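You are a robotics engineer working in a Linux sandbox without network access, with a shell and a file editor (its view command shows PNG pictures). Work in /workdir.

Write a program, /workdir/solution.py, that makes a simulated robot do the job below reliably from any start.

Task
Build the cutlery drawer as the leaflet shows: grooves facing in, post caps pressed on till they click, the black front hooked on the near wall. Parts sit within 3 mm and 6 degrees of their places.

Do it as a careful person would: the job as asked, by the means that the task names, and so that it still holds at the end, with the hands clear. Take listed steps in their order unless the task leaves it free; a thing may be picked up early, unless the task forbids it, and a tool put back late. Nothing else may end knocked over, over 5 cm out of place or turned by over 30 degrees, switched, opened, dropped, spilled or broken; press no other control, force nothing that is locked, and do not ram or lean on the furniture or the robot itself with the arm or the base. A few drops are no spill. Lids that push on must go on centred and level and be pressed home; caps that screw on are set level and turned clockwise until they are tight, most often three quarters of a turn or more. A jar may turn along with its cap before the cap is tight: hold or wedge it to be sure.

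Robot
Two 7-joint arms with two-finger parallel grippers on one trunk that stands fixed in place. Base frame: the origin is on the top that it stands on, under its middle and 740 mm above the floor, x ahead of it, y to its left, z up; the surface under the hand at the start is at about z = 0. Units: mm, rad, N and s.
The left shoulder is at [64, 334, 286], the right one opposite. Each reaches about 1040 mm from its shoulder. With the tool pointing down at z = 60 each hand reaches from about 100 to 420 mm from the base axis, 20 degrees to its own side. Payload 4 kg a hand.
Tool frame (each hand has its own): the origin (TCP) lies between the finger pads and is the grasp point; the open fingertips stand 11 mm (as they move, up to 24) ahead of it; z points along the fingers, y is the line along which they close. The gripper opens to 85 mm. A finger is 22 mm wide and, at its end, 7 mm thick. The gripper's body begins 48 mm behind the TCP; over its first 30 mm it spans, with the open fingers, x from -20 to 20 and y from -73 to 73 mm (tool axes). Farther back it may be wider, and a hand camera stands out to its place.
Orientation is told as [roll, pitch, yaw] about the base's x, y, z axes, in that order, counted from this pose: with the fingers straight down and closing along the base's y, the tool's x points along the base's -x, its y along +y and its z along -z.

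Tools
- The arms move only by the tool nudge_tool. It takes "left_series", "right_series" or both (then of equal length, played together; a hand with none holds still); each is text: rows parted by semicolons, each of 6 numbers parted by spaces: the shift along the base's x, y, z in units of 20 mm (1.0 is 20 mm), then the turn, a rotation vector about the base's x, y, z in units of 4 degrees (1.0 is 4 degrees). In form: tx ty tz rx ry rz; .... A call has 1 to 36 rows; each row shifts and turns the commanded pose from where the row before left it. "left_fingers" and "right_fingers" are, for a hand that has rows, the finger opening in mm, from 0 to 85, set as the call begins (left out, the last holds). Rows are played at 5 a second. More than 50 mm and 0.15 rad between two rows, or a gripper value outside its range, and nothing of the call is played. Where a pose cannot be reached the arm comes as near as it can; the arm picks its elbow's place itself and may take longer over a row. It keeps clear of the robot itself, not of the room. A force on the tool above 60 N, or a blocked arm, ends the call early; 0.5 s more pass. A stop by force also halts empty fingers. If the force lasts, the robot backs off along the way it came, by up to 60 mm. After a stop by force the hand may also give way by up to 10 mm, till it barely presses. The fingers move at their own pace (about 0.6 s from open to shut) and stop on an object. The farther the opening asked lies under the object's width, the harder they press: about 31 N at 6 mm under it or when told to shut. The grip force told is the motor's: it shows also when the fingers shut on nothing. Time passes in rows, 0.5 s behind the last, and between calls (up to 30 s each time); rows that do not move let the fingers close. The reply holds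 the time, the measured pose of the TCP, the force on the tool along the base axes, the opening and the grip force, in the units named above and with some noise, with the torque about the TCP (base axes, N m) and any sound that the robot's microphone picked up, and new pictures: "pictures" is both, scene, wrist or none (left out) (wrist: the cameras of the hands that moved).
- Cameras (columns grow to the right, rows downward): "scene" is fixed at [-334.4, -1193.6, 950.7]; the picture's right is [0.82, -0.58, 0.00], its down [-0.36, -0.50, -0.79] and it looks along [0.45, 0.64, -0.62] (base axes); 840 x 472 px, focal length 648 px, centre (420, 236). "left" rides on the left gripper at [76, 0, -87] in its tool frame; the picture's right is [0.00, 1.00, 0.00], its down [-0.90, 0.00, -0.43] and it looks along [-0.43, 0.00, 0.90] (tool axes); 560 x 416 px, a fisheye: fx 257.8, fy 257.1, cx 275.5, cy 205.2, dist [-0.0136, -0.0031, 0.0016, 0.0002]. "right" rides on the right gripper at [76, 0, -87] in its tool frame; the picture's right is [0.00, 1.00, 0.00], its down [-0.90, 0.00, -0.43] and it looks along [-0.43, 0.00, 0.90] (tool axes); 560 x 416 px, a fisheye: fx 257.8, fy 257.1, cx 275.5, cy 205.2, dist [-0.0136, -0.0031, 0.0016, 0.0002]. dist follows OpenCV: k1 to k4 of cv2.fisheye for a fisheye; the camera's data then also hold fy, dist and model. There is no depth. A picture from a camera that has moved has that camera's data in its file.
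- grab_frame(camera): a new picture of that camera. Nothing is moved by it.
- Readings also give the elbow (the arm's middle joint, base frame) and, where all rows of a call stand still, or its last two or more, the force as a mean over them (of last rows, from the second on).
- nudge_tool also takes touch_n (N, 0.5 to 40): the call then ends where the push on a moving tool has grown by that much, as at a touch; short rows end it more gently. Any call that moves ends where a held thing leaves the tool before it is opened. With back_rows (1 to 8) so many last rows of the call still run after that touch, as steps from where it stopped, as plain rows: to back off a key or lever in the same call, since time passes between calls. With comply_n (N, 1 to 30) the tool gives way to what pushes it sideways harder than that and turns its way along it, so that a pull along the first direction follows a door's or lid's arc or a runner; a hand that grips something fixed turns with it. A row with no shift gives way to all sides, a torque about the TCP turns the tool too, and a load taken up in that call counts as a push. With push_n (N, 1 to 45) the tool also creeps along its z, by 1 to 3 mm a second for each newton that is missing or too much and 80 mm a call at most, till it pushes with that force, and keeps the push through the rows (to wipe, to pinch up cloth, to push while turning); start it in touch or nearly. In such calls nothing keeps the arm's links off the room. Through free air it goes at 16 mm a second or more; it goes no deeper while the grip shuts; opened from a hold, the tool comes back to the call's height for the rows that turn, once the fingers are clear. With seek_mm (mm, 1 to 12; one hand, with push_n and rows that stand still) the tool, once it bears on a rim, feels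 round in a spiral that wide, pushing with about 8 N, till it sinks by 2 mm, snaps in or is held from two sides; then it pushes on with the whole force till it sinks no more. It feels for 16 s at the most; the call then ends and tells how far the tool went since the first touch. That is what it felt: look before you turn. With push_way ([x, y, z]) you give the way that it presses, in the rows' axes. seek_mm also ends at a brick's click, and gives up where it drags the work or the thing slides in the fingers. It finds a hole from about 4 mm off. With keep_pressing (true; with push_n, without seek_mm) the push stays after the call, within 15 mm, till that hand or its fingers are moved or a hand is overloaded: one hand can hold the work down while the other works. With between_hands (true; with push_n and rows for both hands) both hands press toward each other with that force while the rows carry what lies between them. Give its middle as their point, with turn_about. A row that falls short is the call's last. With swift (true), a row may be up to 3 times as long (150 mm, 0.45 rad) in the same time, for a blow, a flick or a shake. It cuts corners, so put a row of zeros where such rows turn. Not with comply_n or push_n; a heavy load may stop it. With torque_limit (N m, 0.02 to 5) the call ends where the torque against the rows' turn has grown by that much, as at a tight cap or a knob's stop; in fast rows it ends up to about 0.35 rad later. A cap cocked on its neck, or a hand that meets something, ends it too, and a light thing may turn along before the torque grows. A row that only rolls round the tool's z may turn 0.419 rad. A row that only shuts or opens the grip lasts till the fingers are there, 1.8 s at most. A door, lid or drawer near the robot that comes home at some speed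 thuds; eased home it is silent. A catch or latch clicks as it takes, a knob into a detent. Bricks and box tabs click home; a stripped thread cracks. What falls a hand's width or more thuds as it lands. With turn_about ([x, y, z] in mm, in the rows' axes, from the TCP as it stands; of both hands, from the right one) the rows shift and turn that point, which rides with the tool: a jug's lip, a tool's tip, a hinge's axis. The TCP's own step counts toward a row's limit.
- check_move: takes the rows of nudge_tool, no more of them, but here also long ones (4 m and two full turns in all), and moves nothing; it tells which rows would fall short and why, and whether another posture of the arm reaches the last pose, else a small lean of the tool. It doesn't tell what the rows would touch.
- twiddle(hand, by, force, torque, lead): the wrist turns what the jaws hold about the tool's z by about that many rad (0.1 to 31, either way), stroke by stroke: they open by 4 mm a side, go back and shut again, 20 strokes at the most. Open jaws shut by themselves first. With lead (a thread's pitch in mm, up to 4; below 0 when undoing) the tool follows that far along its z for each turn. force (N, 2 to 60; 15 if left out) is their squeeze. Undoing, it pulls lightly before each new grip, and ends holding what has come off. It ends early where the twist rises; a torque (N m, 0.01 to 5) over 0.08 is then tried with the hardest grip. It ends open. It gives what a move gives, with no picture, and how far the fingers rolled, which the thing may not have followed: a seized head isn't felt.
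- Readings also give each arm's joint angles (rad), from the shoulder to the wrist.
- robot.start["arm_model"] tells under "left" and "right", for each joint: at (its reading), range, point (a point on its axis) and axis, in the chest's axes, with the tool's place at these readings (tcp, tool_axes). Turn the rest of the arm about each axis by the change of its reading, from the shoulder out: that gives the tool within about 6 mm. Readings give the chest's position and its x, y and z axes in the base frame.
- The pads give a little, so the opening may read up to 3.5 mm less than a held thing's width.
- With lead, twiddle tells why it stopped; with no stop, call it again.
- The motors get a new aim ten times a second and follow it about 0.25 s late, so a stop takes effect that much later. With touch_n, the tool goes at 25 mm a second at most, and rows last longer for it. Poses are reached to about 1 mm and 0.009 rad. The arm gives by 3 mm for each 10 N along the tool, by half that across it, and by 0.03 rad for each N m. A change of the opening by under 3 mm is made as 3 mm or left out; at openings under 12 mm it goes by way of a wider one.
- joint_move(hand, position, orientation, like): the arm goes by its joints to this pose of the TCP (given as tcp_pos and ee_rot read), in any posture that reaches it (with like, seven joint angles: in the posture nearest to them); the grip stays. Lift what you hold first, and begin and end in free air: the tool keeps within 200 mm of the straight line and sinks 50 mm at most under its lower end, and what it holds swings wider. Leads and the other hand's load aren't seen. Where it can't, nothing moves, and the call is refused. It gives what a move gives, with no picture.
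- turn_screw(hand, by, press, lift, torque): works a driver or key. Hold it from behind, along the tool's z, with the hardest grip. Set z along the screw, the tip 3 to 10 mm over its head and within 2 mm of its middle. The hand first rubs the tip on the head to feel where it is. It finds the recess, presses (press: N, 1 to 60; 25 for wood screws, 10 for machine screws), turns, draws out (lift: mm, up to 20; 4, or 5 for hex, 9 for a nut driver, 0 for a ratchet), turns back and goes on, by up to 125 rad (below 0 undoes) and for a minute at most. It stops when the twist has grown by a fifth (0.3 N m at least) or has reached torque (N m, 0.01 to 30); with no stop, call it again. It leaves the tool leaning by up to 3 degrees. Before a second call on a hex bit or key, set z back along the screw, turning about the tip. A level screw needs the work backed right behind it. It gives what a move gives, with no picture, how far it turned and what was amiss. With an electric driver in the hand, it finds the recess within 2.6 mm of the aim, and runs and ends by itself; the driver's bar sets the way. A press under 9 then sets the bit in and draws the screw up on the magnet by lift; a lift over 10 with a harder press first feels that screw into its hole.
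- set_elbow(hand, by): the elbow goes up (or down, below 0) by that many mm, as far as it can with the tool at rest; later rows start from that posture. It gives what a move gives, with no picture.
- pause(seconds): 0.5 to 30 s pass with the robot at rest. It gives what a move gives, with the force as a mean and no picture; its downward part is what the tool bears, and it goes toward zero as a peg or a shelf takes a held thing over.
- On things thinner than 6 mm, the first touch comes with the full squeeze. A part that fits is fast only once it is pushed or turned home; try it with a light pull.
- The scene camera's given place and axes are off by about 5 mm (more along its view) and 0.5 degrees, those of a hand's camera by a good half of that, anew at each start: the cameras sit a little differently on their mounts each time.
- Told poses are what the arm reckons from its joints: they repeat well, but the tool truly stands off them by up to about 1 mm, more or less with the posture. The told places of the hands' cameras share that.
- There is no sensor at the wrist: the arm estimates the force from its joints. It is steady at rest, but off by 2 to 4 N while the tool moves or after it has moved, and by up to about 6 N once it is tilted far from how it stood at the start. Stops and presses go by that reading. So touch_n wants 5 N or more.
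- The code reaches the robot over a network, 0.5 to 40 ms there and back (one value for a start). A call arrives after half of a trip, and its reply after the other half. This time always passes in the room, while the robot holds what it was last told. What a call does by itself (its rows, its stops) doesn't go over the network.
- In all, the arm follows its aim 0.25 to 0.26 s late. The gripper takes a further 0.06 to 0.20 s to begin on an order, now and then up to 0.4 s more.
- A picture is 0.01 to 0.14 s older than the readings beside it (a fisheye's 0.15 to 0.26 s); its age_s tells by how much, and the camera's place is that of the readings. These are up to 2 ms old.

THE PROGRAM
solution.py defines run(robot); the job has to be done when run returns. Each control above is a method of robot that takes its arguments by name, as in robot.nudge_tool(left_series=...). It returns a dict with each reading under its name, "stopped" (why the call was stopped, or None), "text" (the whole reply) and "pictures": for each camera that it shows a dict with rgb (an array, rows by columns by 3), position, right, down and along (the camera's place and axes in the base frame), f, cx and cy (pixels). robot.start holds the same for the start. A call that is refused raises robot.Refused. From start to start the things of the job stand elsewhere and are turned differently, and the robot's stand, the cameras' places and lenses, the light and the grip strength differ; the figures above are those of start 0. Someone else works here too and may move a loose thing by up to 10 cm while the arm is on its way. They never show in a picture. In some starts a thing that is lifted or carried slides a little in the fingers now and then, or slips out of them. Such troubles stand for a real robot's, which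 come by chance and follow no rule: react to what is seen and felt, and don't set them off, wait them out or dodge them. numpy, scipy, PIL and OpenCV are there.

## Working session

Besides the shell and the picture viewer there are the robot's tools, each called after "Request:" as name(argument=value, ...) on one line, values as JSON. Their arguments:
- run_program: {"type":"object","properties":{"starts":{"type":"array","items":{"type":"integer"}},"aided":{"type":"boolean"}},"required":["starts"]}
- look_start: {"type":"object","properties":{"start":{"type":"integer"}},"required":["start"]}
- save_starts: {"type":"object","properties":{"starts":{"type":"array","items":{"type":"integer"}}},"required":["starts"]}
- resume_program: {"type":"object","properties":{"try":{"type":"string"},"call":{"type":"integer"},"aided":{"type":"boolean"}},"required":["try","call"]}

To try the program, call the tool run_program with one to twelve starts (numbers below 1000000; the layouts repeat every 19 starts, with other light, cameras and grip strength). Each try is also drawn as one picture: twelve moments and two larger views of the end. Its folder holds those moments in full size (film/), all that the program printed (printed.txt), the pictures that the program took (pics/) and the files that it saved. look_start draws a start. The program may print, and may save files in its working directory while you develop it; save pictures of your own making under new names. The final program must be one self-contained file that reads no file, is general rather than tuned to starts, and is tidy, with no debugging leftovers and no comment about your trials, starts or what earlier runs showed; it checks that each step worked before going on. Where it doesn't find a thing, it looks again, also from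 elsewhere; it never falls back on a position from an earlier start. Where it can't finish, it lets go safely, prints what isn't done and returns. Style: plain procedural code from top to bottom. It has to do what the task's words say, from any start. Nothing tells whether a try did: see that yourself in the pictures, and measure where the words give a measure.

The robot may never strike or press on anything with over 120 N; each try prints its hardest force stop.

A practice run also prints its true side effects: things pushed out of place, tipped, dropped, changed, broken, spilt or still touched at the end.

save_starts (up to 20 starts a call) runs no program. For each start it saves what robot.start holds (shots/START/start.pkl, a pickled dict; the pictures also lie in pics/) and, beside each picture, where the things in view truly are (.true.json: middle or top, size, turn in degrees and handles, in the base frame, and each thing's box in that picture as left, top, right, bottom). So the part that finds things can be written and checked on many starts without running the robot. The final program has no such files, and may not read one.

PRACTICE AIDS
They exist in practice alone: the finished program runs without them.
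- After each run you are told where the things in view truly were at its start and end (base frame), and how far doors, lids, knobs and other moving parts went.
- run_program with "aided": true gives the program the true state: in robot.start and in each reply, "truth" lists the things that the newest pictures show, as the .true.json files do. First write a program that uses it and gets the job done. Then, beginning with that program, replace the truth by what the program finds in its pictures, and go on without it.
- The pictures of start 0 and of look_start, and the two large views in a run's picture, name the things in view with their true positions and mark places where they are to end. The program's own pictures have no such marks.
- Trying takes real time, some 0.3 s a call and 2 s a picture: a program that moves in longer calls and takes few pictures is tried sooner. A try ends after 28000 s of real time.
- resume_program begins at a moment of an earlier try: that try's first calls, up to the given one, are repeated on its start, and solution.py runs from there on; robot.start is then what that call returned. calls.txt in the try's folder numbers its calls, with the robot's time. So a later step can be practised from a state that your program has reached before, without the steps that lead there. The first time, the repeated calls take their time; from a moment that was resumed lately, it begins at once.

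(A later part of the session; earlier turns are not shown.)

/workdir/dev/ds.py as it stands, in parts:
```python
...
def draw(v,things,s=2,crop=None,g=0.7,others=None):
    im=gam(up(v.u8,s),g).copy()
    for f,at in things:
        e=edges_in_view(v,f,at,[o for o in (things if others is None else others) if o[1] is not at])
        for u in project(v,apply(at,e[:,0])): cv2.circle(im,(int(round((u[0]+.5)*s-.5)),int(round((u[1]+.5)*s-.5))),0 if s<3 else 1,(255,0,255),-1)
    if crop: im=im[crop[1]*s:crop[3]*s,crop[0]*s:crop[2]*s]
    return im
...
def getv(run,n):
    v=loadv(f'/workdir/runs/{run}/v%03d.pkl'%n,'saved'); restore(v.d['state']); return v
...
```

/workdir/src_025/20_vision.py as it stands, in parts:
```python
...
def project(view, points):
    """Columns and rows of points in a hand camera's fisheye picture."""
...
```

Request:
run_program(starts=[134,135,136,137,138,139,140,141,142,143,144,145], aided=false)

```text
start 134: the program ran to its end; ended at 869 s after 435 calls; force stops 0; side effects: none; picture: runs/027_start134/film.png
truly, at the start (base frame, mm): long drawer wall middle [340.0, 495.0, 34.0], turned -90.0 degrees; short drawer wall middle [310.0, -30.0, 34.0], turned 180.0 degrees; drawer bin middle [274.0, -301.0, 28.0], turned 138.0 degrees; long drawer wall middle [395.0, 495.0, 34.0], turned -90.0 degrees; short drawer wall middle [310.0, -74.0, 34.0], turned 180.0 degrees; drawer bin middle [441.0, -243.0, 28.0], turned 180.0 degrees; long divider middle [450.0, 495.0, 25.0], turned -90.0 degrees; cross divider middle [310.0, -118.0, 25.0], turned 0.0 degrees; cross divider middle [310.0, -162.0, 25.0], turned 0.0 degrees; cross divider middle [310.0, -206.0, 25.0], turned 0.0 degrees; hook-on drawer front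 middle [262.0, 495.0, 44.0], turned -90.0 degrees; post cap middle [219.0, 272.0, 8.0], turned -124.0 degrees; post cap middle [186.0, 219.0, 8.0], turned -121.0 degrees; post cap middle [162.0, 147.0, 8.0], turned 109.0 degrees; post cap middle [223.0, 170.0, 8.0], turned 23.0 degrees; drawer leaflet middle [623.0, 412.0, 133.0], turned -94.0 degrees
truly, at the end (base frame, mm): long drawer wall middle [299.0, 171.0, 42.0], turned 90.0 degrees; short drawer wall middle [389.0, 40.0, 42.0], turned 180.0 degrees; drawer bin middle [346.0, 203.0, 40.0], turned 90.0 degrees; long drawer wall middle [480.0, 170.0, 42.0], turned -90.0 degrees; short drawer wall middle [391.0, 301.0, 42.0], turned 0.0 degrees; drawer bin middle [435.0, 138.0, 40.0], turned -90.0 degrees; long divider middle [390.0, 170.0, 33.0], turned -90.0 degrees; cross divider middle [389.0, 106.0, 33.0], turned -1.0 degrees; cross divider middle [390.0, 170.0, 33.0], turned 0.0 degrees; cross divider middle [390.0, 234.0, 33.0], turned -1.0 degrees; hook-on drawer front middle [276.0, 172.0, 48.0], turned -90.0 degrees; post cap middle [299.0, 41.0, 80.0], turned -155.0 degrees; post cap middle [300.0, 301.0, 80.0], turned 178.0 degrees; post cap middle [480.0, 300.0, 80.0], turned -133.0 degrees; post cap middle [479.0, 40.0, 80.0], turned -9.0 degrees; side sprayer middle [473.0, 800.0, 73.0], turned -90.0 degrees
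The drawer is built.

start 135: the program ran to its end; ended at 981 s after 492 calls; force stops 0; side effects: none; picture: runs/027_start135/film.png
truly, at the start (base frame, mm): long drawer wall middle [290.0, 45.0, 34.0], turned -90.0 degrees; short drawer wall middle [260.0, -480.0, 34.0], turned 180.0 degrees; drawer bin middle [282.0, -768.0, 28.0], turned 160.0 degrees; long drawer wall middle [345.0, 45.0, 34.0], turned -90.0 degrees; short drawer wall middle [260.0, -524.0, 34.0], turned 180.0 degrees; drawer bin middle [400.0, -728.0, 28.0], turned -41.0 degrees; long divider middle [400.0, 45.0, 25.0], turned -90.0 degrees; cross divider middle [260.0, -568.0, 25.0], turned 0.0 degrees; cross divider middle [260.0, -612.0, 25.0], turned 0.0 degrees; cross divider middle [260.0, -656.0, 25.0], turned 0.0 degrees; hook-on drawer front middle [212.0, 45.0, 44.0], turned -90.0 degrees; post cap middle [152.0, -160.0, 8.0], turned -87.0 degrees; post cap middle [164.0, -234.0, 8.0], turned -113.0 degrees; post cap middle [121.0, -265.0, 8.0], turned -90.0 degrees; post cap middle [186.0, -358.0, 8.0], turned -61.0 degrees; drawer leaflet middle [568.0, 23.0, 133.0], turned -91.0 degrees
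truly, at the end (base frame, mm): long drawer wall middle [430.0, -279.0, 42.0], turned -90.0 degrees; short drawer wall middle [338.0, -410.0, 42.0], turned 180.0 degrees; drawer bin middle [296.0, -248.0, 40.0], turned -90.0 degrees; long drawer wall middle [249.0, -279.0, 42.0], turned 90.0 degrees; short drawer wall middle [340.0, -149.0, 42.0], turned 0.0 degrees; drawer bin middle [383.0, -310.0, 40.0], turned -90.0 degrees; long divider middle [339.0, -279.0, 33.0], turned -90.0 degrees; cross divider middle [339.0, -343.0, 33.0], turned 0.0 degrees; cross divider middle [340.0, -215.0, 33.0], turned 0.0 degrees; cross divider middle [339.0, -278.0, 33.0], turned 180.0 degrees; hook-on drawer front middle [226.0, -280.0, 48.0], turned -90.0 degrees; post cap middle [249.0, -409.0, 80.0], turned -176.0 degrees; post cap middle [250.0, -149.0, 80.0], turned -111.0 degrees; post cap middle [430.0, -150.0, 80.0], turned -61.0 degrees; post cap middle [429.0, -410.0, 80.0], turned -149.0 degrees; gooseneck spout middle [425.0, 489.0, 95.0], turned 0.0 degrees
Setback: the cross divider is not in the fingers
The drawer is built.

start 136: the program ran to its end; ended at 1302 s after 620 calls; force stops 0; side effects: none; picture: runs/027_start136/film.png
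truly, at the start (base frame, mm): long drawer wall middle [290.0, 45.0, 34.0], turned -90.0 degrees; short drawer wall middle [260.0, -480.0, 34.0], turned 180.0 degrees; drawer bin middle [424.0, -491.0, 28.0], turned -11.0 degrees; long drawer wall middle [345.0, 45.0, 34.0], turned -90.0 degrees; short drawer wall middle [260.0, -524.0, 34.0], turned 180.0 degrees; drawer bin middle [387.0, -774.0, 28.0], turned -27.0 degrees; long divider middle [400.0, 45.0, 25.0], turned -90.0 degrees; cross divider middle [260.0, -568.0, 25.0], turned 0.0 degrees; cross divider middle [260.0, -612.0, 25.0], turned 0.0 degrees; cross divider middle [260.0, -656.0, 25.0], turned 0.0 degrees; hook-on drawer front middle [212.0, 45.0, 44.0], turned -90.0 degrees; post cap middle [108.0, -201.0, 8.0], turned -162.0 degrees; post cap middle [195.0, -216.0, 8.0], turned -79.0 degrees; post cap middle [146.0, -303.0, 8.0], turned -84.0 degrees; post cap middle [162.0, -416.0, 8.0], turned -121.0 degrees; drawer leaflet middle [569.0, -70.0, 133.0], turned -94.0 degrees
truly, at the end (base frame, mm): long drawer wall middle [431.0, -281.0, 42.0], turned -90.0 degrees; short drawer wall middle [341.0, -150.0, 42.0], turned 0.0 degrees; drawer bin middle [297.0, -249.0, 40.0], turned 90.0 degrees; long drawer wall middle [250.0, -281.0, 42.0], turned 90.0 degrees; short drawer wall middle [340.0, -411.0, 42.0], turned 180.0 degrees; drawer bin middle [385.0, -312.0, 40.0], turned -90.0 degrees; long divider middle [340.0, -281.0, 33.0], turned -90.0 degrees; cross divider middle [341.0, -281.0, 33.0], turned 0.0 degrees; cross divider middle [340.0, -217.0, 33.0], turned 0.0 degrees; cross divider middle [340.0, -345.0, 33.0], turned 0.0 degrees; hook-on drawer front middle [226.0,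 -281.0, 47.0], turned -90.0 degrees; post cap middle [431.0, -151.0, 80.0], turned -100.0 degrees; post cap middle [431.0, -411.0, 80.0], turned -168.0 degrees; post cap middle [251.0, -151.0, 80.0], turned -87.0 degrees; post cap middle [251.0, -411.0, 80.0], turned -91.0 degrees; gooseneck spout middle [425.0, 489.0, 95.0], turned 0.0 degrees
Setback: the post cap is not in the fingers
The drawer is built.

start 137: the program ran to its end; ended at 915 s after 459 calls; force stops 0; side effects: none; picture: runs/027_start137/film.png
truly, at the start (base frame, mm): long drawer wall middle [340.0, 495.0, 34.0], turned -90.0 degrees; short drawer wall middle [310.0, -30.0, 34.0], turned 180.0 degrees; drawer bin middle [442.0, -95.0, 28.0], turned -1.0 degrees; long drawer wall middle [395.0, 495.0, 34.0], turned -90.0 degrees; short drawer wall middle [310.0, -74.0, 34.0], turned 180.0 degrees; drawer bin middle [153.0, -211.0, 28.0], turned -90.0 degrees; long divider middle [450.0, 495.0, 25.0], turned -90.0 degrees; cross divider middle [310.0, -118.0, 25.0], turned 0.0 degrees; cross divider middle [310.0, -162.0, 25.0], turned 0.0 degrees; cross divider middle [310.0, -206.0, 25.0], turned 0.0 degrees; hook-on drawer front middle [262.0, 495.0, 44.0], turned -90.0 degrees; post cap middle [226.0, 284.0, 8.0], turned -103.0 degrees; post cap middle [186.0, 221.0, 8.0], turned -55.0 degrees; post cap middle [260.0, 53.0, 8.0], turned -96.0 degrees; post cap middle [154.0, 131.0, 8.0], turned -96.0 degrees; drawer bottom middle [390.0, 170.0, 40.0], turned -90.0 degrees
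truly, at the end (base frame, mm): long drawer wall middle [299.0, 171.0, 42.0], turned 90.0 degrees; short drawer wall middle [388.0, 40.0, 42.0], turned 180.0 degrees; drawer bin middle [347.0, 202.0, 40.0], turned 89.0 degrees; long drawer wall middle [480.0, 169.0, 42.0], turned -90.0 degrees; short drawer wall middle [391.0, 300.0, 42.0], turned 0.0 degrees; drawer bin middle [433.0, 138.0, 40.0], turned -90.0 degrees; long divider middle [390.0, 170.0, 33.0], turned -91.0 degrees; cross divider middle [390.0, 170.0, 33.0], turned -1.0 degrees; cross divider middle [389.0, 106.0, 33.0], turned -1.0 degrees; cross divider middle [391.0, 234.0, 33.0], turned -1.0 degrees; hook-on drawer front middle [276.0, 172.0, 47.0], turned -90.0 degrees; post cap middle [479.0, 40.0, 80.0], turned -133.0 degrees; post cap middle [299.0, 40.0, 80.0], turned -85.0 degrees; post cap middle [481.0, 300.0, 80.0], turned -7.0 degrees; post cap middle [301.0, 300.0, 80.0], turned -156.0 degrees; side sprayer middle [473.0, 800.0, 73.0], turned -90.0 degrees
The drawer is built.

start 138: the program ran to its end; ended at 941 s after 474 calls; force stops 0; side effects: none; picture: runs/027_start138/film.png
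truly, at the start (base frame, mm): long drawer wall middle [290.0, 545.0, 34.0], turned -90.0 degrees; short drawer wall middle [260.0, 20.0, 34.0], turned 180.0 degrees; drawer bin middle [14.0, 123.0, 28.0], turned -39.0 degrees; long drawer wall middle [345.0, 545.0, 34.0], turned -90.0 degrees; short drawer wall middle [260.0, -24.0, 34.0], turned 180.0 degrees; drawer bin middle [415.0, -135.0, 28.0], turned -157.0 degrees; long divider middle [400.0, 545.0, 25.0], turned -90.0 degrees; cross divider middle [260.0, -68.0, 25.0], turned 0.0 degrees; cross divider middle [260.0, -112.0, 25.0], turned 0.0 degrees; cross divider middle [260.0, -156.0, 25.0], turned 0.0 degrees; hook-on drawer front middle [212.0, 545.0, 44.0], turned -90.0 degrees; post cap middle [194.0, 288.0, 8.0], turned -56.0 degrees; post cap middle [122.0, 232.0, 8.0], turned -64.0 degrees; post cap middle [192.0, 204.0, 8.0], turned -114.0 degrees; post cap middle [132.0, 178.0, 8.0], turned 116.0 degrees; drawer leaflet middle [591.0, 460.0, 133.0], turned -90.0 degrees
truly, at the end (base frame, mm): long drawer wall middle [250.0, 219.0, 42.0], turned 90.0 degrees; short drawer wall middle [340.0, 89.0, 42.0], turned -180.0 degrees; drawer bin middle [298.0, 251.0, 40.0], turned -90.0 degrees; long drawer wall middle [431.0, 219.0, 42.0], turned -90.0 degrees; short drawer wall middle [342.0, 350.0, 42.0], turned 0.0 degrees; drawer bin middle [385.0, 187.0, 40.0], turned -90.0 degrees; long divider middle [341.0, 219.0, 33.0], turned -90.0 degrees; cross divider middle [341.0, 219.0, 33.0], turned 0.0 degrees; cross divider middle [341.0, 283.0, 33.0], turned 0.0 degrees; cross divider middle [340.0, 155.0, 33.0], turned 0.0 degrees; hook-on drawer front middle [227.0, 220.0, 48.0], turned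 -90.0 degrees; post cap middle [431.0, 90.0, 80.0], turned -86.0 degrees; post cap middle [251.0, 350.0, 80.0], turned -93.0 degrees; post cap middle [251.0, 90.0, 80.0], turned -117.0 degrees; post cap middle [431.0, 350.0, 80.0], turned -125.0 degrees; side sprayer middle [423.0, 850.0, 73.0], turned -90.0 degrees
Setback: the post cap is not in the fingers
The drawer is built.

start 139: the program ran to its end; ended at 868 s after 435 calls; force stops 0; side effects: none; picture: runs/027_start139/film.png
truly, at the start (base frame, mm): long drawer wall middle [340.0, 495.0, 34.0], turned -90.0 degrees; short drawer wall middle [310.0, -30.0, 34.0], turned 180.0 degrees; drawer bin middle [290.0, -308.0, 28.0], turned -108.0 degrees; long drawer wall middle [395.0, 495.0, 34.0], turned -90.0 degrees; short drawer wall middle [310.0, -74.0, 34.0], turned 180.0 degrees; drawer bin middle [455.0, -91.0, 28.0], turned 21.0 degrees; long divider middle [450.0, 495.0, 25.0], turned -90.0 degrees; cross divider middle [310.0, -118.0, 25.0], turned 0.0 degrees; cross divider middle [310.0, -162.0, 25.0], turned 0.0 degrees; cross divider middle [310.0, -206.0, 25.0], turned 0.0 degrees; hook-on drawer front middle [262.0, 495.0, 44.0], turned -90.0 degrees; post cap middle [225.0, 283.0, 8.0], turned -93.0 degrees; post cap middle [200.0, 222.0, 8.0], turned -83.0 degrees; post cap middle [261.0, 240.0, 8.0], turned -92.0 degrees; post cap middle [164.0, 103.0, 8.0], turned -114.0 degrees; side sprayer middle [473.0, 800.0, 73.0], turned -90.0 degrees
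truly, at the end (base frame, mm): long drawer wall middle [299.0, 169.0, 42.0], turned 90.0 degrees; short drawer wall middle [389.0, 39.0, 42.0], turned -180.0 degrees; drawer bin middle [434.0, 137.0, 40.0], turned -90.0 degrees; long drawer wall middle [480.0, 168.0, 42.0], turned -90.0 degrees; short drawer wall middle [390.0, 299.0, 42.0], turned 0.0 degrees; drawer bin middle [345.0, 201.0, 40.0], turned 90.0 degrees; long divider middle [389.0, 169.0, 33.0], turned -90.0 degrees; cross divider middle [389.0, 169.0, 33.0], turned 0.0 degrees; cross divider middle [389.0, 105.0, 33.0], turned 0.0 degrees; cross divider middle [390.0, 233.0, 33.0], turned -1.0 degrees; hook-on drawer front middle [275.0, 169.0, 47.0], turned -90.0 degrees; post cap middle [479.0, 39.0, 80.0], turned -124.0 degrees; post cap middle [299.0, 299.0, 80.0], turned -140.0 degrees; post cap middle [299.0, 39.0, 80.0], turned -92.0 degrees; post cap middle [479.0, 299.0, 80.0], turned -117.0 degrees; side sprayer middle [473.0, 800.0, 73.0], turned -90.0 degrees
The drawer is built.

start 140: the program ran to its end; ended at 992 s after 505 calls; force stops 0; side effects: none; picture: runs/027_start140/film.png
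truly, at the start (base frame, mm): long drawer wall middle [290.0, 45.0, 34.0], turned -90.0 degrees; short drawer wall middle [260.0, -480.0, 34.0], turned 180.0 degrees; drawer bin middle [416.0, -493.0, 28.0], turned -174.0 degrees; long drawer wall middle [345.0, 45.0, 34.0], turned -90.0 degrees; short drawer wall middle [260.0, -524.0, 34.0], turned 180.0 degrees; drawer bin middle [323.0, -748.0, 28.0], turned -81.0 degrees; long divider middle [400.0, 45.0, 25.0], turned -90.0 degrees; cross divider middle [260.0, -568.0, 25.0], turned 0.0 degrees; cross divider middle [260.0, -612.0, 25.0], turned 0.0 degrees; cross divider middle [260.0, -656.0, 25.0], turned 0.0 degrees; hook-on drawer front middle [212.0, 45.0, 44.0], turned -90.0 degrees; post cap middle [145.0, -170.0, 8.0], turned -56.0 degrees; post cap middle [162.0, -232.0, 8.0], turned -77.0 degrees; post cap middle [108.0, -254.0, 8.0], turned 173.0 degrees; post cap middle [185.0, -336.0, 8.0], turned -95.0 degrees; drawer leaflet middle [576.0, -10.0, 133.0], turned -95.0 degrees
truly, at the end (base frame, mm): long drawer wall middle [430.0, -282.0, 42.0], turned -90.0 degrees; short drawer wall middle [338.0, -411.0, 42.0], turned 180.0 degrees; drawer bin middle [293.0, -248.0, 40.0], turned -90.0 degrees; long drawer wall middle [249.0, -280.0, 42.0], turned 90.0 degrees; short drawer wall middle [339.0, -151.0, 42.0], turned 0.0 degrees; drawer bin middle [383.0, -313.0, 40.0], turned -90.0 degrees; long divider middle [339.0, -281.0, 33.0], turned -90.0 degrees; cross divider middle [338.0, -345.0, 33.0], turned -1.0 degrees; cross divider middle [339.0, -216.0, 33.0], turned -1.0 degrees; cross divider middle [339.0, -281.0, 33.0], turned 0.0 degrees; hook-on drawer front middle [225.0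, -280.0, 47.0], turned -90.0 degrees; post cap middle [249.0, -411.0, 80.0], turned -145.0 degrees; post cap middle [249.0, -151.0, 80.0], turned -87.0 degrees; post cap middle [429.0, -411.0, 80.0], turned -37.0 degrees; post cap middle [429.0, -151.0, 80.0], turned -63.0 degrees; gooseneck spout middle [425.0, 489.0, 95.0], turned 0.0 degrees
Setback: the post cap is not in the fingers
The drawer is built.

start 141: the program ran to its end; ended at 1696 s after 873 calls; force stops 0; side effects: none; picture: runs/027_start141/film.png
truly, at the start (base frame, mm): long drawer wall middle [290.0, 45.0, 34.0], turned -90.0 degrees; short drawer wall middle [260.0, -480.0, 34.0], turned 180.0 degrees; drawer bin middle [413.0, -540.0, 28.0], turned -84.0 degrees; long drawer wall middle [345.0, 45.0, 34.0], turned -90.0 degrees; short drawer wall middle [260.0, -524.0, 34.0], turned 180.0 degrees; drawer bin middle [253.0, -754.0, 28.0], turned -67.0 degrees; long divider middle [400.0, 45.0, 25.0], turned -90.0 degrees; cross divider middle [260.0, -568.0, 25.0], turned 0.0 degrees; cross divider middle [260.0, -612.0, 25.0], turned 0.0 degrees; cross divider middle [260.0, -656.0, 25.0], turned 0.0 degrees; hook-on drawer front middle [212.0, 45.0, 44.0], turned -90.0 degrees; post cap middle [142.0, -183.0, 8.0], turned -72.0 degrees; post cap middle [208.0, -260.0, 8.0], turned -95.0 degrees; post cap middle [127.0, -231.0, 8.0], turned -22.0 degrees; post cap middle [138.0, -389.0, 8.0], turned 156.0 degrees; drawer leaflet middle [584.0, 16.0, 133.0], turned -91.0 degrees
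truly, at the end (base frame, mm): long drawer wall middle [430.0, -281.0, 42.0], turned -90.0 degrees; short drawer wall middle [338.0, -411.0, 42.0], turned 180.0 degrees; drawer bin middle [384.0, -312.0, 40.0], turned -90.0 degrees; long drawer wall middle [249.0, -281.0, 42.0], turned 90.0 degrees; short drawer wall middle [340.0, -151.0, 42.0], turned 0.0 degrees; drawer bin middle [296.0, -249.0, 40.0], turned -90.0 degrees; long divider middle [340.0, -281.0, 33.0], turned -90.0 degrees; cross divider middle [340.0, -217.0, 33.0], turned 0.0 degrees; cross divider middle [339.0, -345.0, 33.0], turned 0.0 degrees; cross divider middle [340.0, -281.0, 33.0], turned 0.0 degrees; hook-on drawer front middle [225.0, -279.0, 47.0], turned -90.0 degrees; post cap middle [250.0, -411.0, 80.0], turned -87.0 degrees; post cap middle [249.0, -151.0, 80.0], turned -95.0 degrees; post cap middle [429.0, -150.0, 80.0], turned 41.0 degrees; post cap middle [430.0, -410.0, 80.0], turned 126.0 degrees; gooseneck spout middle [425.0, 489.0, 95.0], turned 0.0 degrees
Setback: the short wall is not in the fingers
Setback: no hand can stand the fallen short wall up
Setback: no hand can stand the fallen short wall up
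Setback: no hand can stand the fallen short wall up
Setback: no hand can stand the fallen short wall up
Setback: no hand can stand the fallen short wall up
Setback: no hand can stand the fallen short wall up
Setback: no hand can stand the fallen short wall up
Setback: the right hand did not get there (stopped in row 5 (right hand): the held thing left the tool; the commanded pose is now the measured one)
Setback: the post cap is not in the fingers
Setback: the fingers met something on their way to the post cap
Setback: the front is not in the fingers
The drawer is built.

start 142: the program ran to its end; ended at 1220 s after 607 calls; force stops 0; side effects: none; picture: runs/027_start142/film.png
truly, at the start (base frame, mm): long drawer wall middle [340.0, 495.0, 34.0], turned -90.0 degrees; short drawer wall middle [310.0, -30.0, 34.0], turned 180.0 degrees; drawer bin middle [448.0, -88.0, 28.0], turned 1.0 degrees; long drawer wall middle [395.0, 495.0, 34.0], turned -90.0 degrees; short drawer wall middle [310.0, -74.0, 34.0], turned 180.0 degrees; drawer bin middle [460.0, -310.0, 28.0], turned 167.0 degrees; long divider middle [450.0, 495.0, 25.0], turned -90.0 degrees; cross divider middle [310.0, -118.0, 25.0], turned 0.0 degrees; cross divider middle [310.0, -162.0, 25.0], turned 0.0 degrees; cross divider middle [310.0, -206.0, 25.0], turned 0.0 degrees; hook-on drawer front middle [262.0, 495.0, 44.0], turned -90.0 degrees; post cap middle [161.0, 169.0, 8.0], turned -54.0 degrees; post cap middle [235.0, 280.0, 8.0], turned -95.0 degrees; post cap middle [245.0, 85.0, 8.0], turned -60.0 degrees; post cap middle [183.0, 56.0, 8.0], turned 136.0 degrees; side sprayer middle [473.0, 800.0, 73.0], turned -90.0 degrees
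truly, at the end (base frame, mm): long drawer wall middle [299.0, 171.0, 42.0], turned 90.0 degrees; short drawer wall middle [391.0, 300.0, 42.0], turned 0.0 degrees; drawer bin middle [346.0, 202.0, 40.0], turned 90.0 degrees; long drawer wall middle [480.0, 170.0, 42.0], turned -90.0 degrees; short drawer wall middle [389.0, 39.0, 42.0], turned 180.0 degrees; drawer bin middle [433.0, 138.0, 40.0], turned -90.0 degrees; long divider middle [390.0, 170.0, 33.0], turned -90.0 degrees; cross divider middle [389.0, 106.0, 33.0], turned -1.0 degrees; cross divider middle [390.0, 170.0, 33.0], turned 0.0 degrees; cross divider middle [391.0, 234.0, 33.0], turned -1.0 degrees; hook-on drawer front middle [276.0, 170.0, 47.0], turned -90.0 degrees; post cap middle [300.0, 300.0, 80.0], turned -116.0 degrees; post cap middle [480.0, 39.0, 80.0], turned -124.0 degrees; post cap middle [300.0, 40.0, 80.0], turned -60.0 degrees; post cap middle [480.0, 299.0, 80.0], turned -165.0 degrees; side sprayer middle [473.0, 800.0, 73.0], turned -90.0 degrees
Setback: the short wall has slid in the fingers
Setback: the short wall is not in the fingers
The drawer is built.

start 143: the program ran to its end; ended at 872 s after 437 calls; force stops 0; side effects: none; picture: runs/027_start143/film.png
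truly, at the start (base frame, mm): long drawer wall middle [340.0, 495.0, 34.0], turned -90.0 degrees; short drawer wall middle [310.0, -30.0, 34.0], turned 180.0 degrees; drawer bin middle [375.0, -308.0, 28.0], turned -91.0 degrees; long drawer wall middle [395.0, 495.0, 34.0], turned -90.0 degrees; short drawer wall middle [310.0, -74.0, 34.0], turned 180.0 degrees; drawer bin middle [462.0, -172.0, 28.0], turned -52.0 degrees; long divider middle [450.0, 495.0, 25.0], turned -90.0 degrees; cross divider middle [310.0, -118.0, 25.0], turned 0.0 degrees; cross divider middle [310.0, -162.0, 25.0], turned 0.0 degrees; cross divider middle [310.0, -206.0, 25.0], turned 0.0 degrees; hook-on drawer front middle [262.0, 495.0, 44.0], turned -90.0 degrees; post cap middle [137.0, 142.0, 8.0], turned -5.0 degrees; post cap middle [236.0, 276.0, 8.0], turned -84.0 degrees; post cap middle [185.0, 169.0, 8.0], turned -104.0 degrees; post cap middle [247.0, 190.0, 8.0], turned -104.0 degrees; drawer bottom middle [390.0, 170.0, 40.0], turned -90.0 degrees
truly, at the end (base frame, mm): long drawer wall middle [300.0, 171.0, 42.0], turned 90.0 degrees; short drawer wall middle [389.0, 39.0, 42.0], turned 180.0 degrees; drawer bin middle [434.0, 139.0, 40.0], turned -90.0 degrees; long drawer wall middle [481.0, 169.0, 42.0], turned -90.0 degrees; short drawer wall middle [391.0, 300.0, 42.0], turned 0.0 degrees; drawer bin middle [347.0, 203.0, 40.0], turned -90.0 degrees; long divider middle [390.0, 170.0, 33.0], turned -90.0 degrees; cross divider middle [390.0, 105.0, 33.0], turned 0.0 degrees; cross divider middle [390.0, 170.0, 33.0], turned 0.0 degrees; cross divider middle [390.0, 234.0, 33.0], turned -1.0 degrees; hook-on drawer front middle [277.0, 170.0, 48.0],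 turned -90.0 degrees; post cap middle [481.0, 300.0, 80.0], turned 84.0 degrees; post cap middle [300.0, 40.0, 80.0], turned -114.0 degrees; post cap middle [301.0, 300.0, 80.0], turned -134.0 degrees; post cap middle [480.0, 40.0, 80.0], turned -135.0 degrees; side sprayer middle [473.0, 800.0, 73.0], turned -90.0 degrees
The drawer is built.

start 144: the program ran to its end; ended at 966 s after 477 calls; force stops 0; side effects: none; picture: runs/027_start144/film.png
truly, at the start (base frame, mm): long drawer wall middle [340.0, 495.0, 34.0], turned -90.0 degrees; short drawer wall middle [310.0, -30.0, 34.0], turned 180.0 degrees; drawer bin middle [472.0, -185.0, 28.0], turned 9.0 degrees; long drawer wall middle [395.0, 495.0, 34.0], turned -90.0 degrees; short drawer wall middle [310.0, -74.0, 34.0], turned 180.0 degrees; drawer bin middle [387.0, -320.0, 28.0], turned -179.0 degrees; long divider middle [450.0, 495.0, 25.0], turned -90.0 degrees; cross divider middle [310.0, -118.0, 25.0], turned 0.0 degrees; cross divider middle [310.0, -162.0, 25.0], turned 0.0 degrees; cross divider middle [310.0, -206.0, 25.0], turned 0.0 degrees; hook-on drawer front middle [262.0, 495.0, 44.0], turned -90.0 degrees; post cap middle [178.0, 145.0, 8.0], turned -99.0 degrees; post cap middle [242.0, 233.0, 8.0], turned -143.0 degrees; post cap middle [251.0, 129.0, 8.0], turned -76.0 degrees; post cap middle [214.0, 63.0, 8.0], turned -129.0 degrees; side sprayer middle [473.0, 800.0, 73.0], turned -90.0 degrees
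truly, at the end (base frame, mm): long drawer wall middle [299.0, 169.0, 42.0], turned 90.0 degrees; short drawer wall middle [389.0, 39.0, 42.0], turned -180.0 degrees; drawer bin middle [435.0, 137.0, 40.0], turned 90.0 degrees; long drawer wall middle [480.0, 168.0, 42.0], turned -90.0 degrees; short drawer wall middle [390.0, 299.0, 42.0], turned 0.0 degrees; drawer bin middle [346.0, 201.0, 40.0], turned -90.0 degrees; long divider middle [390.0, 169.0, 33.0], turned -90.0 degrees; cross divider middle [390.0, 169.0, 33.0], turned 0.0 degrees; cross divider middle [390.0, 104.0, 33.0], turned 0.0 degrees; cross divider middle [390.0, 233.0, 33.0], turned 0.0 degrees; hook-on drawer front middle [276.0, 169.0, 47.0], turned -90.0 degrees; post cap middle [300.0, 39.0, 80.0], turned -128.0 degrees; post cap middle [300.0, 299.0, 80.0], turned 164.0 degrees; post cap middle [480.0, 39.0, 80.0], turned -105.0 degrees; post cap middle [480.0, 299.0, 80.0], turned -71.0 degrees; side sprayer middle [473.0, 800.0, 73.0], turned -90.0 degrees
Setback: the post cap is not in the fingers
The drawer is built.

start 145: the program ran to its end; ended at 866 s after 440 calls; force stops 0; side effects: none; picture: runs/027_start145/film.png
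truly, at the start (base frame, mm): long drawer wall middle [340.0, 495.0, 34.0], turned -90.0 degrees; short drawer wall middle [310.0, -30.0, 34.0], turned 180.0 degrees; drawer bin middle [464.0, -142.0, 28.0], turned -84.0 degrees; long drawer wall middle [394.0, 460.0, 34.0], turned -90.0 degrees; short drawer wall middle [310.0, -74.0, 34.0], turned 180.0 degrees; drawer bin middle [448.0, -282.0, 28.0], turned -180.0 degrees; long divider middle [450.0, 495.0, 25.0], turned -90.0 degrees; cross divider middle [310.0, -118.0, 25.0], turned 0.0 degrees; cross divider middle [310.0, -162.0, 25.0], turned 0.0 degrees; cross divider middle [310.0, -206.0, 25.0], turned 0.0 degrees; hook-on drawer front middle [262.0, 495.0, 44.0], turned -90.0 degrees; post cap middle [161.0, 238.0, 8.0], turned -84.0 degrees; post cap middle [239.0, 241.0, 8.0], turned 156.0 degrees; post cap middle [189.0, 178.0, 8.0], turned -96.0 degrees; post cap middle [213.0, 37.0, 8.0], turned -101.0 degrees; drawer leaflet middle [634.0, 400.0, 133.0], turned -95.0 degrees
truly, at the end (base frame, mm): long drawer wall middle [299.0, 170.0, 42.0], turned 90.0 degrees; short drawer wall middle [388.0, 40.0, 42.0], turned 180.0 degrees; drawer bin middle [344.0, 203.0, 40.0], turned -90.0 degrees; long drawer wall middle [480.0, 170.0, 42.0], turned -90.0 degrees; short drawer wall middle [389.0, 300.0, 42.0], turned 0.0 degrees; drawer bin middle [434.0, 139.0, 40.0], turned -90.0 degrees; long divider middle [389.0, 170.0, 33.0], turned -90.0 degrees; cross divider middle [389.0, 170.0, 33.0], turned 0.0 degrees; cross divider middle [390.0, 234.0, 33.0], turned 0.0 degrees; cross divider middle [389.0, 106.0, 33.0], turned 0.0 degrees; hook-on drawer front middle [276.0, 170.0, 48.0],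 turned -90.0 degrees; post cap middle [299.0, 300.0, 80.0], turned -143.0 degrees; post cap middle [299.0, 40.0, 80.0], turned -126.0 degrees; post cap middle [479.0, 300.0, 80.0], turned -42.0 degrees; side sprayer middle [473.0, 800.0, 73.0], turned -90.0 degrees; gooseneck spout middle [475.0, 939.0, 95.0], turned 0.0 degrees
The drawer is built.
```

```bash
cd /workdir; python dev/ev2.py 027_start 2>&1 | cut -c1-260
```

```text
--- 027_start134
--- 027_start135
6 cd t466: <<cd is not in the fingers>> 
   v53 L cd[262 -612 25] (0 0 90) s1.16
--- 027_start136
10 pc t682: <<pc is not in the fingers>> 
   v69 L pc[206 -248 5] (-5 -4 84) s0.94 
   v73 L pc[207 -248 6] (9 -1 80) s0.91 
   v77 L pc[8 -188 11] (19 -1 71) s0.35 
   v79 L pc[27 -192 110] (-81 -0 -9) s0.36 
   v83 L pc[243 -322 108] (42 34 30) s0.48 
   v87 L pc[244 -357 7] (-78 -0 -12) s0.57 R:pc l24 sd0 
   v91 L pc[420 174 6] (4 3 85) s1.15 
   v95 L pc[206 -249 6] (2 7 82) s1.04
--- 027_start137
--- 027_start138
13 pc t765: <<pc is not in the fingers>> 
   v78 L pc[201 257 6] (4 -2 86) s0.97
--- 027_start139
--- 027_start140
12 pc t772: <<pc is not in the fingers>> 
   v75 L pc[198 -321 6] (3 2 86) s1.1
--- 027_start141
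2 sw t239: <<sw is not in the fingers>> 
   v33 L sw[263 -481 42] (0 -31 59) s0.97 R:cd r6 sd-1 
   v37 L cd[104 -735 20] (-0 -1 89) s1.19 
   v41 L sw[262 -485 45] (-0 -21 69) s1.13 <<no hand can stand the fallen sw up>> 
   v45 L sw[262 -481 42] (0 -31 59) s1.0 <<no hand can stand the fallen sw up>> 
   v49 L sw[262 -481 42] (-0 -31 59) s0.98 <<no hand can stand the fallen sw up>> 
   v53 L sw[262 -475 45] (0 -3 87) s0.96 
   v57 L sw[262 -485 45] (-0 -21 69) s1.16 <<no hand can stand the fallen sw up>> 
   v61 L sw[262 -485 45] (-0 -21 69) s1.13 <<no hand can stand the fallen sw up>> 
   v65 L sw[262 -476 44] (-0 -3 87) s0.94 
   v69 L sw[258 -464 40] (6 -15 74) s0.85 
   v77 L sw[262 -485 45] (-0 -21 69) s1.15 <<no hand can stand the fallen sw up>> 
   v81 L sw[262 -476 44] (0 -3 87) s0.93 
   v85 L sw[260 -481 43] (0 -31 59) s0.96 <<no hand can stand the fallen sw up>> 
   v89 L sw[260 -482 40] (2 -31 59) s0.93 
   v93 L sw[259 -467 59] (3 -21 69) s0.83 
   v101 L sw[263 -476 44] (0 -3 87) s0.98 R:sw r10 sd1 
   v105 L sw[258 -522 34] (0 -0 90) s1.26
3 sw t803: <<the right hand did not get there (stopped in row 5 (right hand): the held thing left the tool>> 
   v120 L sw[262 -474 46] (0 -0 90) s1.29 R:sw r10 sd0 
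   v124 L sw[263 -478 34] (0 -0 90) s1.27
13 pc t1438: <<pc is not in the fingers>> 
   v173 L pc[198 -160 7] (4 -2 85) s1.17 <<the fingers met something on their way to pc>> 
   v182 L pc[198 -160 7] (4 -2 86) s1.18
14 f t1596: <<f is not in the fingers>> 
   v194 L f[215 46 43] (0 0 90) s1.13
--- 027_start142
2 sw t209: <<sw has slid in the fingers>> sd6 <<sw is not in the fingers>> 
   v37 L sw[308 -56 34] (-0 -43 47) s1.26 R:sw l10 sd-1 
   v41 L sw[286 -286 30] (-0 -0 90) s1.33 
   v45 L sw[308 -57 35] (-0 -41 49) s1.28 R:sw l10 sd-0 
   v49 L sw[305 -73 33] (-0 0 90) s1.16
--- 027_start143
--- 027_start144
11 pc t716: <<pc is not in the fingers>> 
   v72 L pc[169 225 6] (2 5 84) s1.07
--- 027_start145
```

View /workdir/runs/027_start141/film.png

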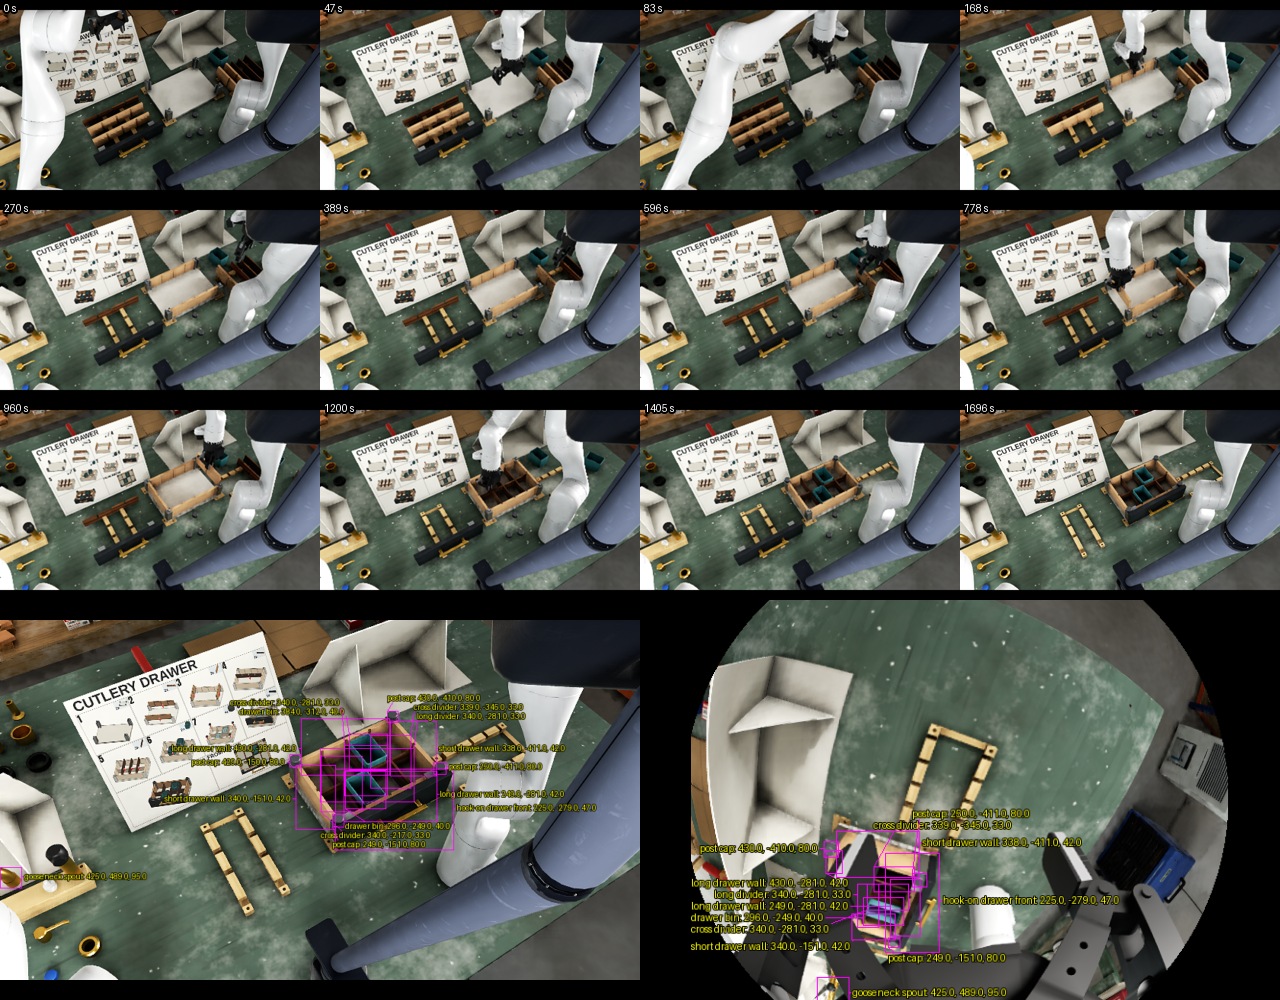

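```bash
cd /workdir && grep -n -E "^#|view" runs/027_start141/log.txt | sed -n '/pre short wall/,/view 46/p' | grep -v "^.*# fit\|# colour\|# elbow" | cut -c1-200 | head -50; cat > /tmp/o.py <<'EOF'
exec(open('/workdir/dev/ds.py').read())
run='027_start141'
ims=[]
for n in (38,39,40,41,50,52):
    v=getv(run,n)
    c=project(v,np.array([[262.,-485,45]]))[0].astype(int)
    x0,y0=np.clip(c[0]-130,0,300),np.clip(c[1]-110,0,196)
    ims.append(draw(v,[],2,(x0,y0,x0+260,y0+220)))
cv2.imwrite('/workdir/dev/o.png',np.vstack([np.hstack(ims[:3]),np.hstack(ims[3:])])[...,::-1])
EOF
python /tmp/o.py
```

```text
149:# pre short wall right [ 259.49 -523.3     4.07    0.      0.      0.  ] [  6.     0.   -60.3   -0.     0.    -3.14] 10.0
155:# TROUBLE the short wall is not in the fingers
156:# LOST [ 260. -524.  134.]
161:  view 26 look_round 
164:  view 27 look_round 
167:  view 28 look_round 
169:  view 29 look_round 
173:  view 30 look_round 
176:  view 31 look_round 
180:  view 32 look_round 
182:  view 33 look_round 
213:# located short wall [ 263.3 -481.8   42.9] [  0. -31.  59.] 0.97 0.55
214:# rescue cross divider right 6.0 [ 0.    0.   44.26  3.14  0.    0.  ] [ 104.36 -735.91    0.42    0.      0.     -1.05]
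225:# set down -1.31
229:  view 34 look_round 
232:  view 35 look_round 
234:  view 36 look_round 
237:  view 37 look_round 
268:# located cross divider [ 104.2 -735.4   20.7] [-0. -1. 89.] 1.19 0.54
271:  view 38 look_round 
274:  view 39 look_round 
278:  view 40 look_round 
280:  view 41 look_round 
311:# located short wall [ 262.6 -485.8   45.6] [ -0. -21.  69.] 1.13 0.55
312:# TROUBLE no hand can stand the fallen short wall up
315:  view 42 look_round 
318:  view 43 look_round 
322:  view 44 look_round 
324:  view 45 look_round 
355:# located short wall [ 262.6 -481.6   42.7] [  0. -31.  59.] 1.0 0.56
356:# TROUBLE no hand can stand the fallen short wall up
359:  view 46 look_round 
948:# pre short wall right [ 257.61 -522.9     4.06    0.      0.     -0.  ] [  6.     0.   -60.3   -0.     0.    -3.14] 10.0
963:  view 107 take_aim 
965:  view 108 take_aim 
967:  view 109 take_aim 
968:# held False [ 0.   -0.06  0.  ]
969:# shift [-0.1  0.7 -0. ]
970:# drawer [ 0.5 -0.6  0.3] [-0.01  0.   -0.16] 812 0.92 [-1.2 -0.4 -0.6 -0.1]
973:# sag 0.04
975:# held False [0. 0. 0.]
976:# shift [-0.1  0.7  0. ]
979:# pushed [ 0.7 -1.1] -9.54
982:# lowered 0 -0.24 False
986:  view 110 look_over 
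987:# drawer [ 0.  -0.8 -0.1] [ 0.    0.   -0.13] 1001 0.88 [-0.9 -0.3 -1.3  0.3]
988:# built [-0.  -0.3 -1.1] [ 0.02 -0.14 -0.08] 168 0.93
991:  view 111 approach 
992:# near 0.4 0.67
993:# pre short wall right [ 258.74 -477.81    4.     -0.     -0.     -3.14] [ -3.88   0.   -61.17  -0.    -0.09  -0.  ] 10.0
```

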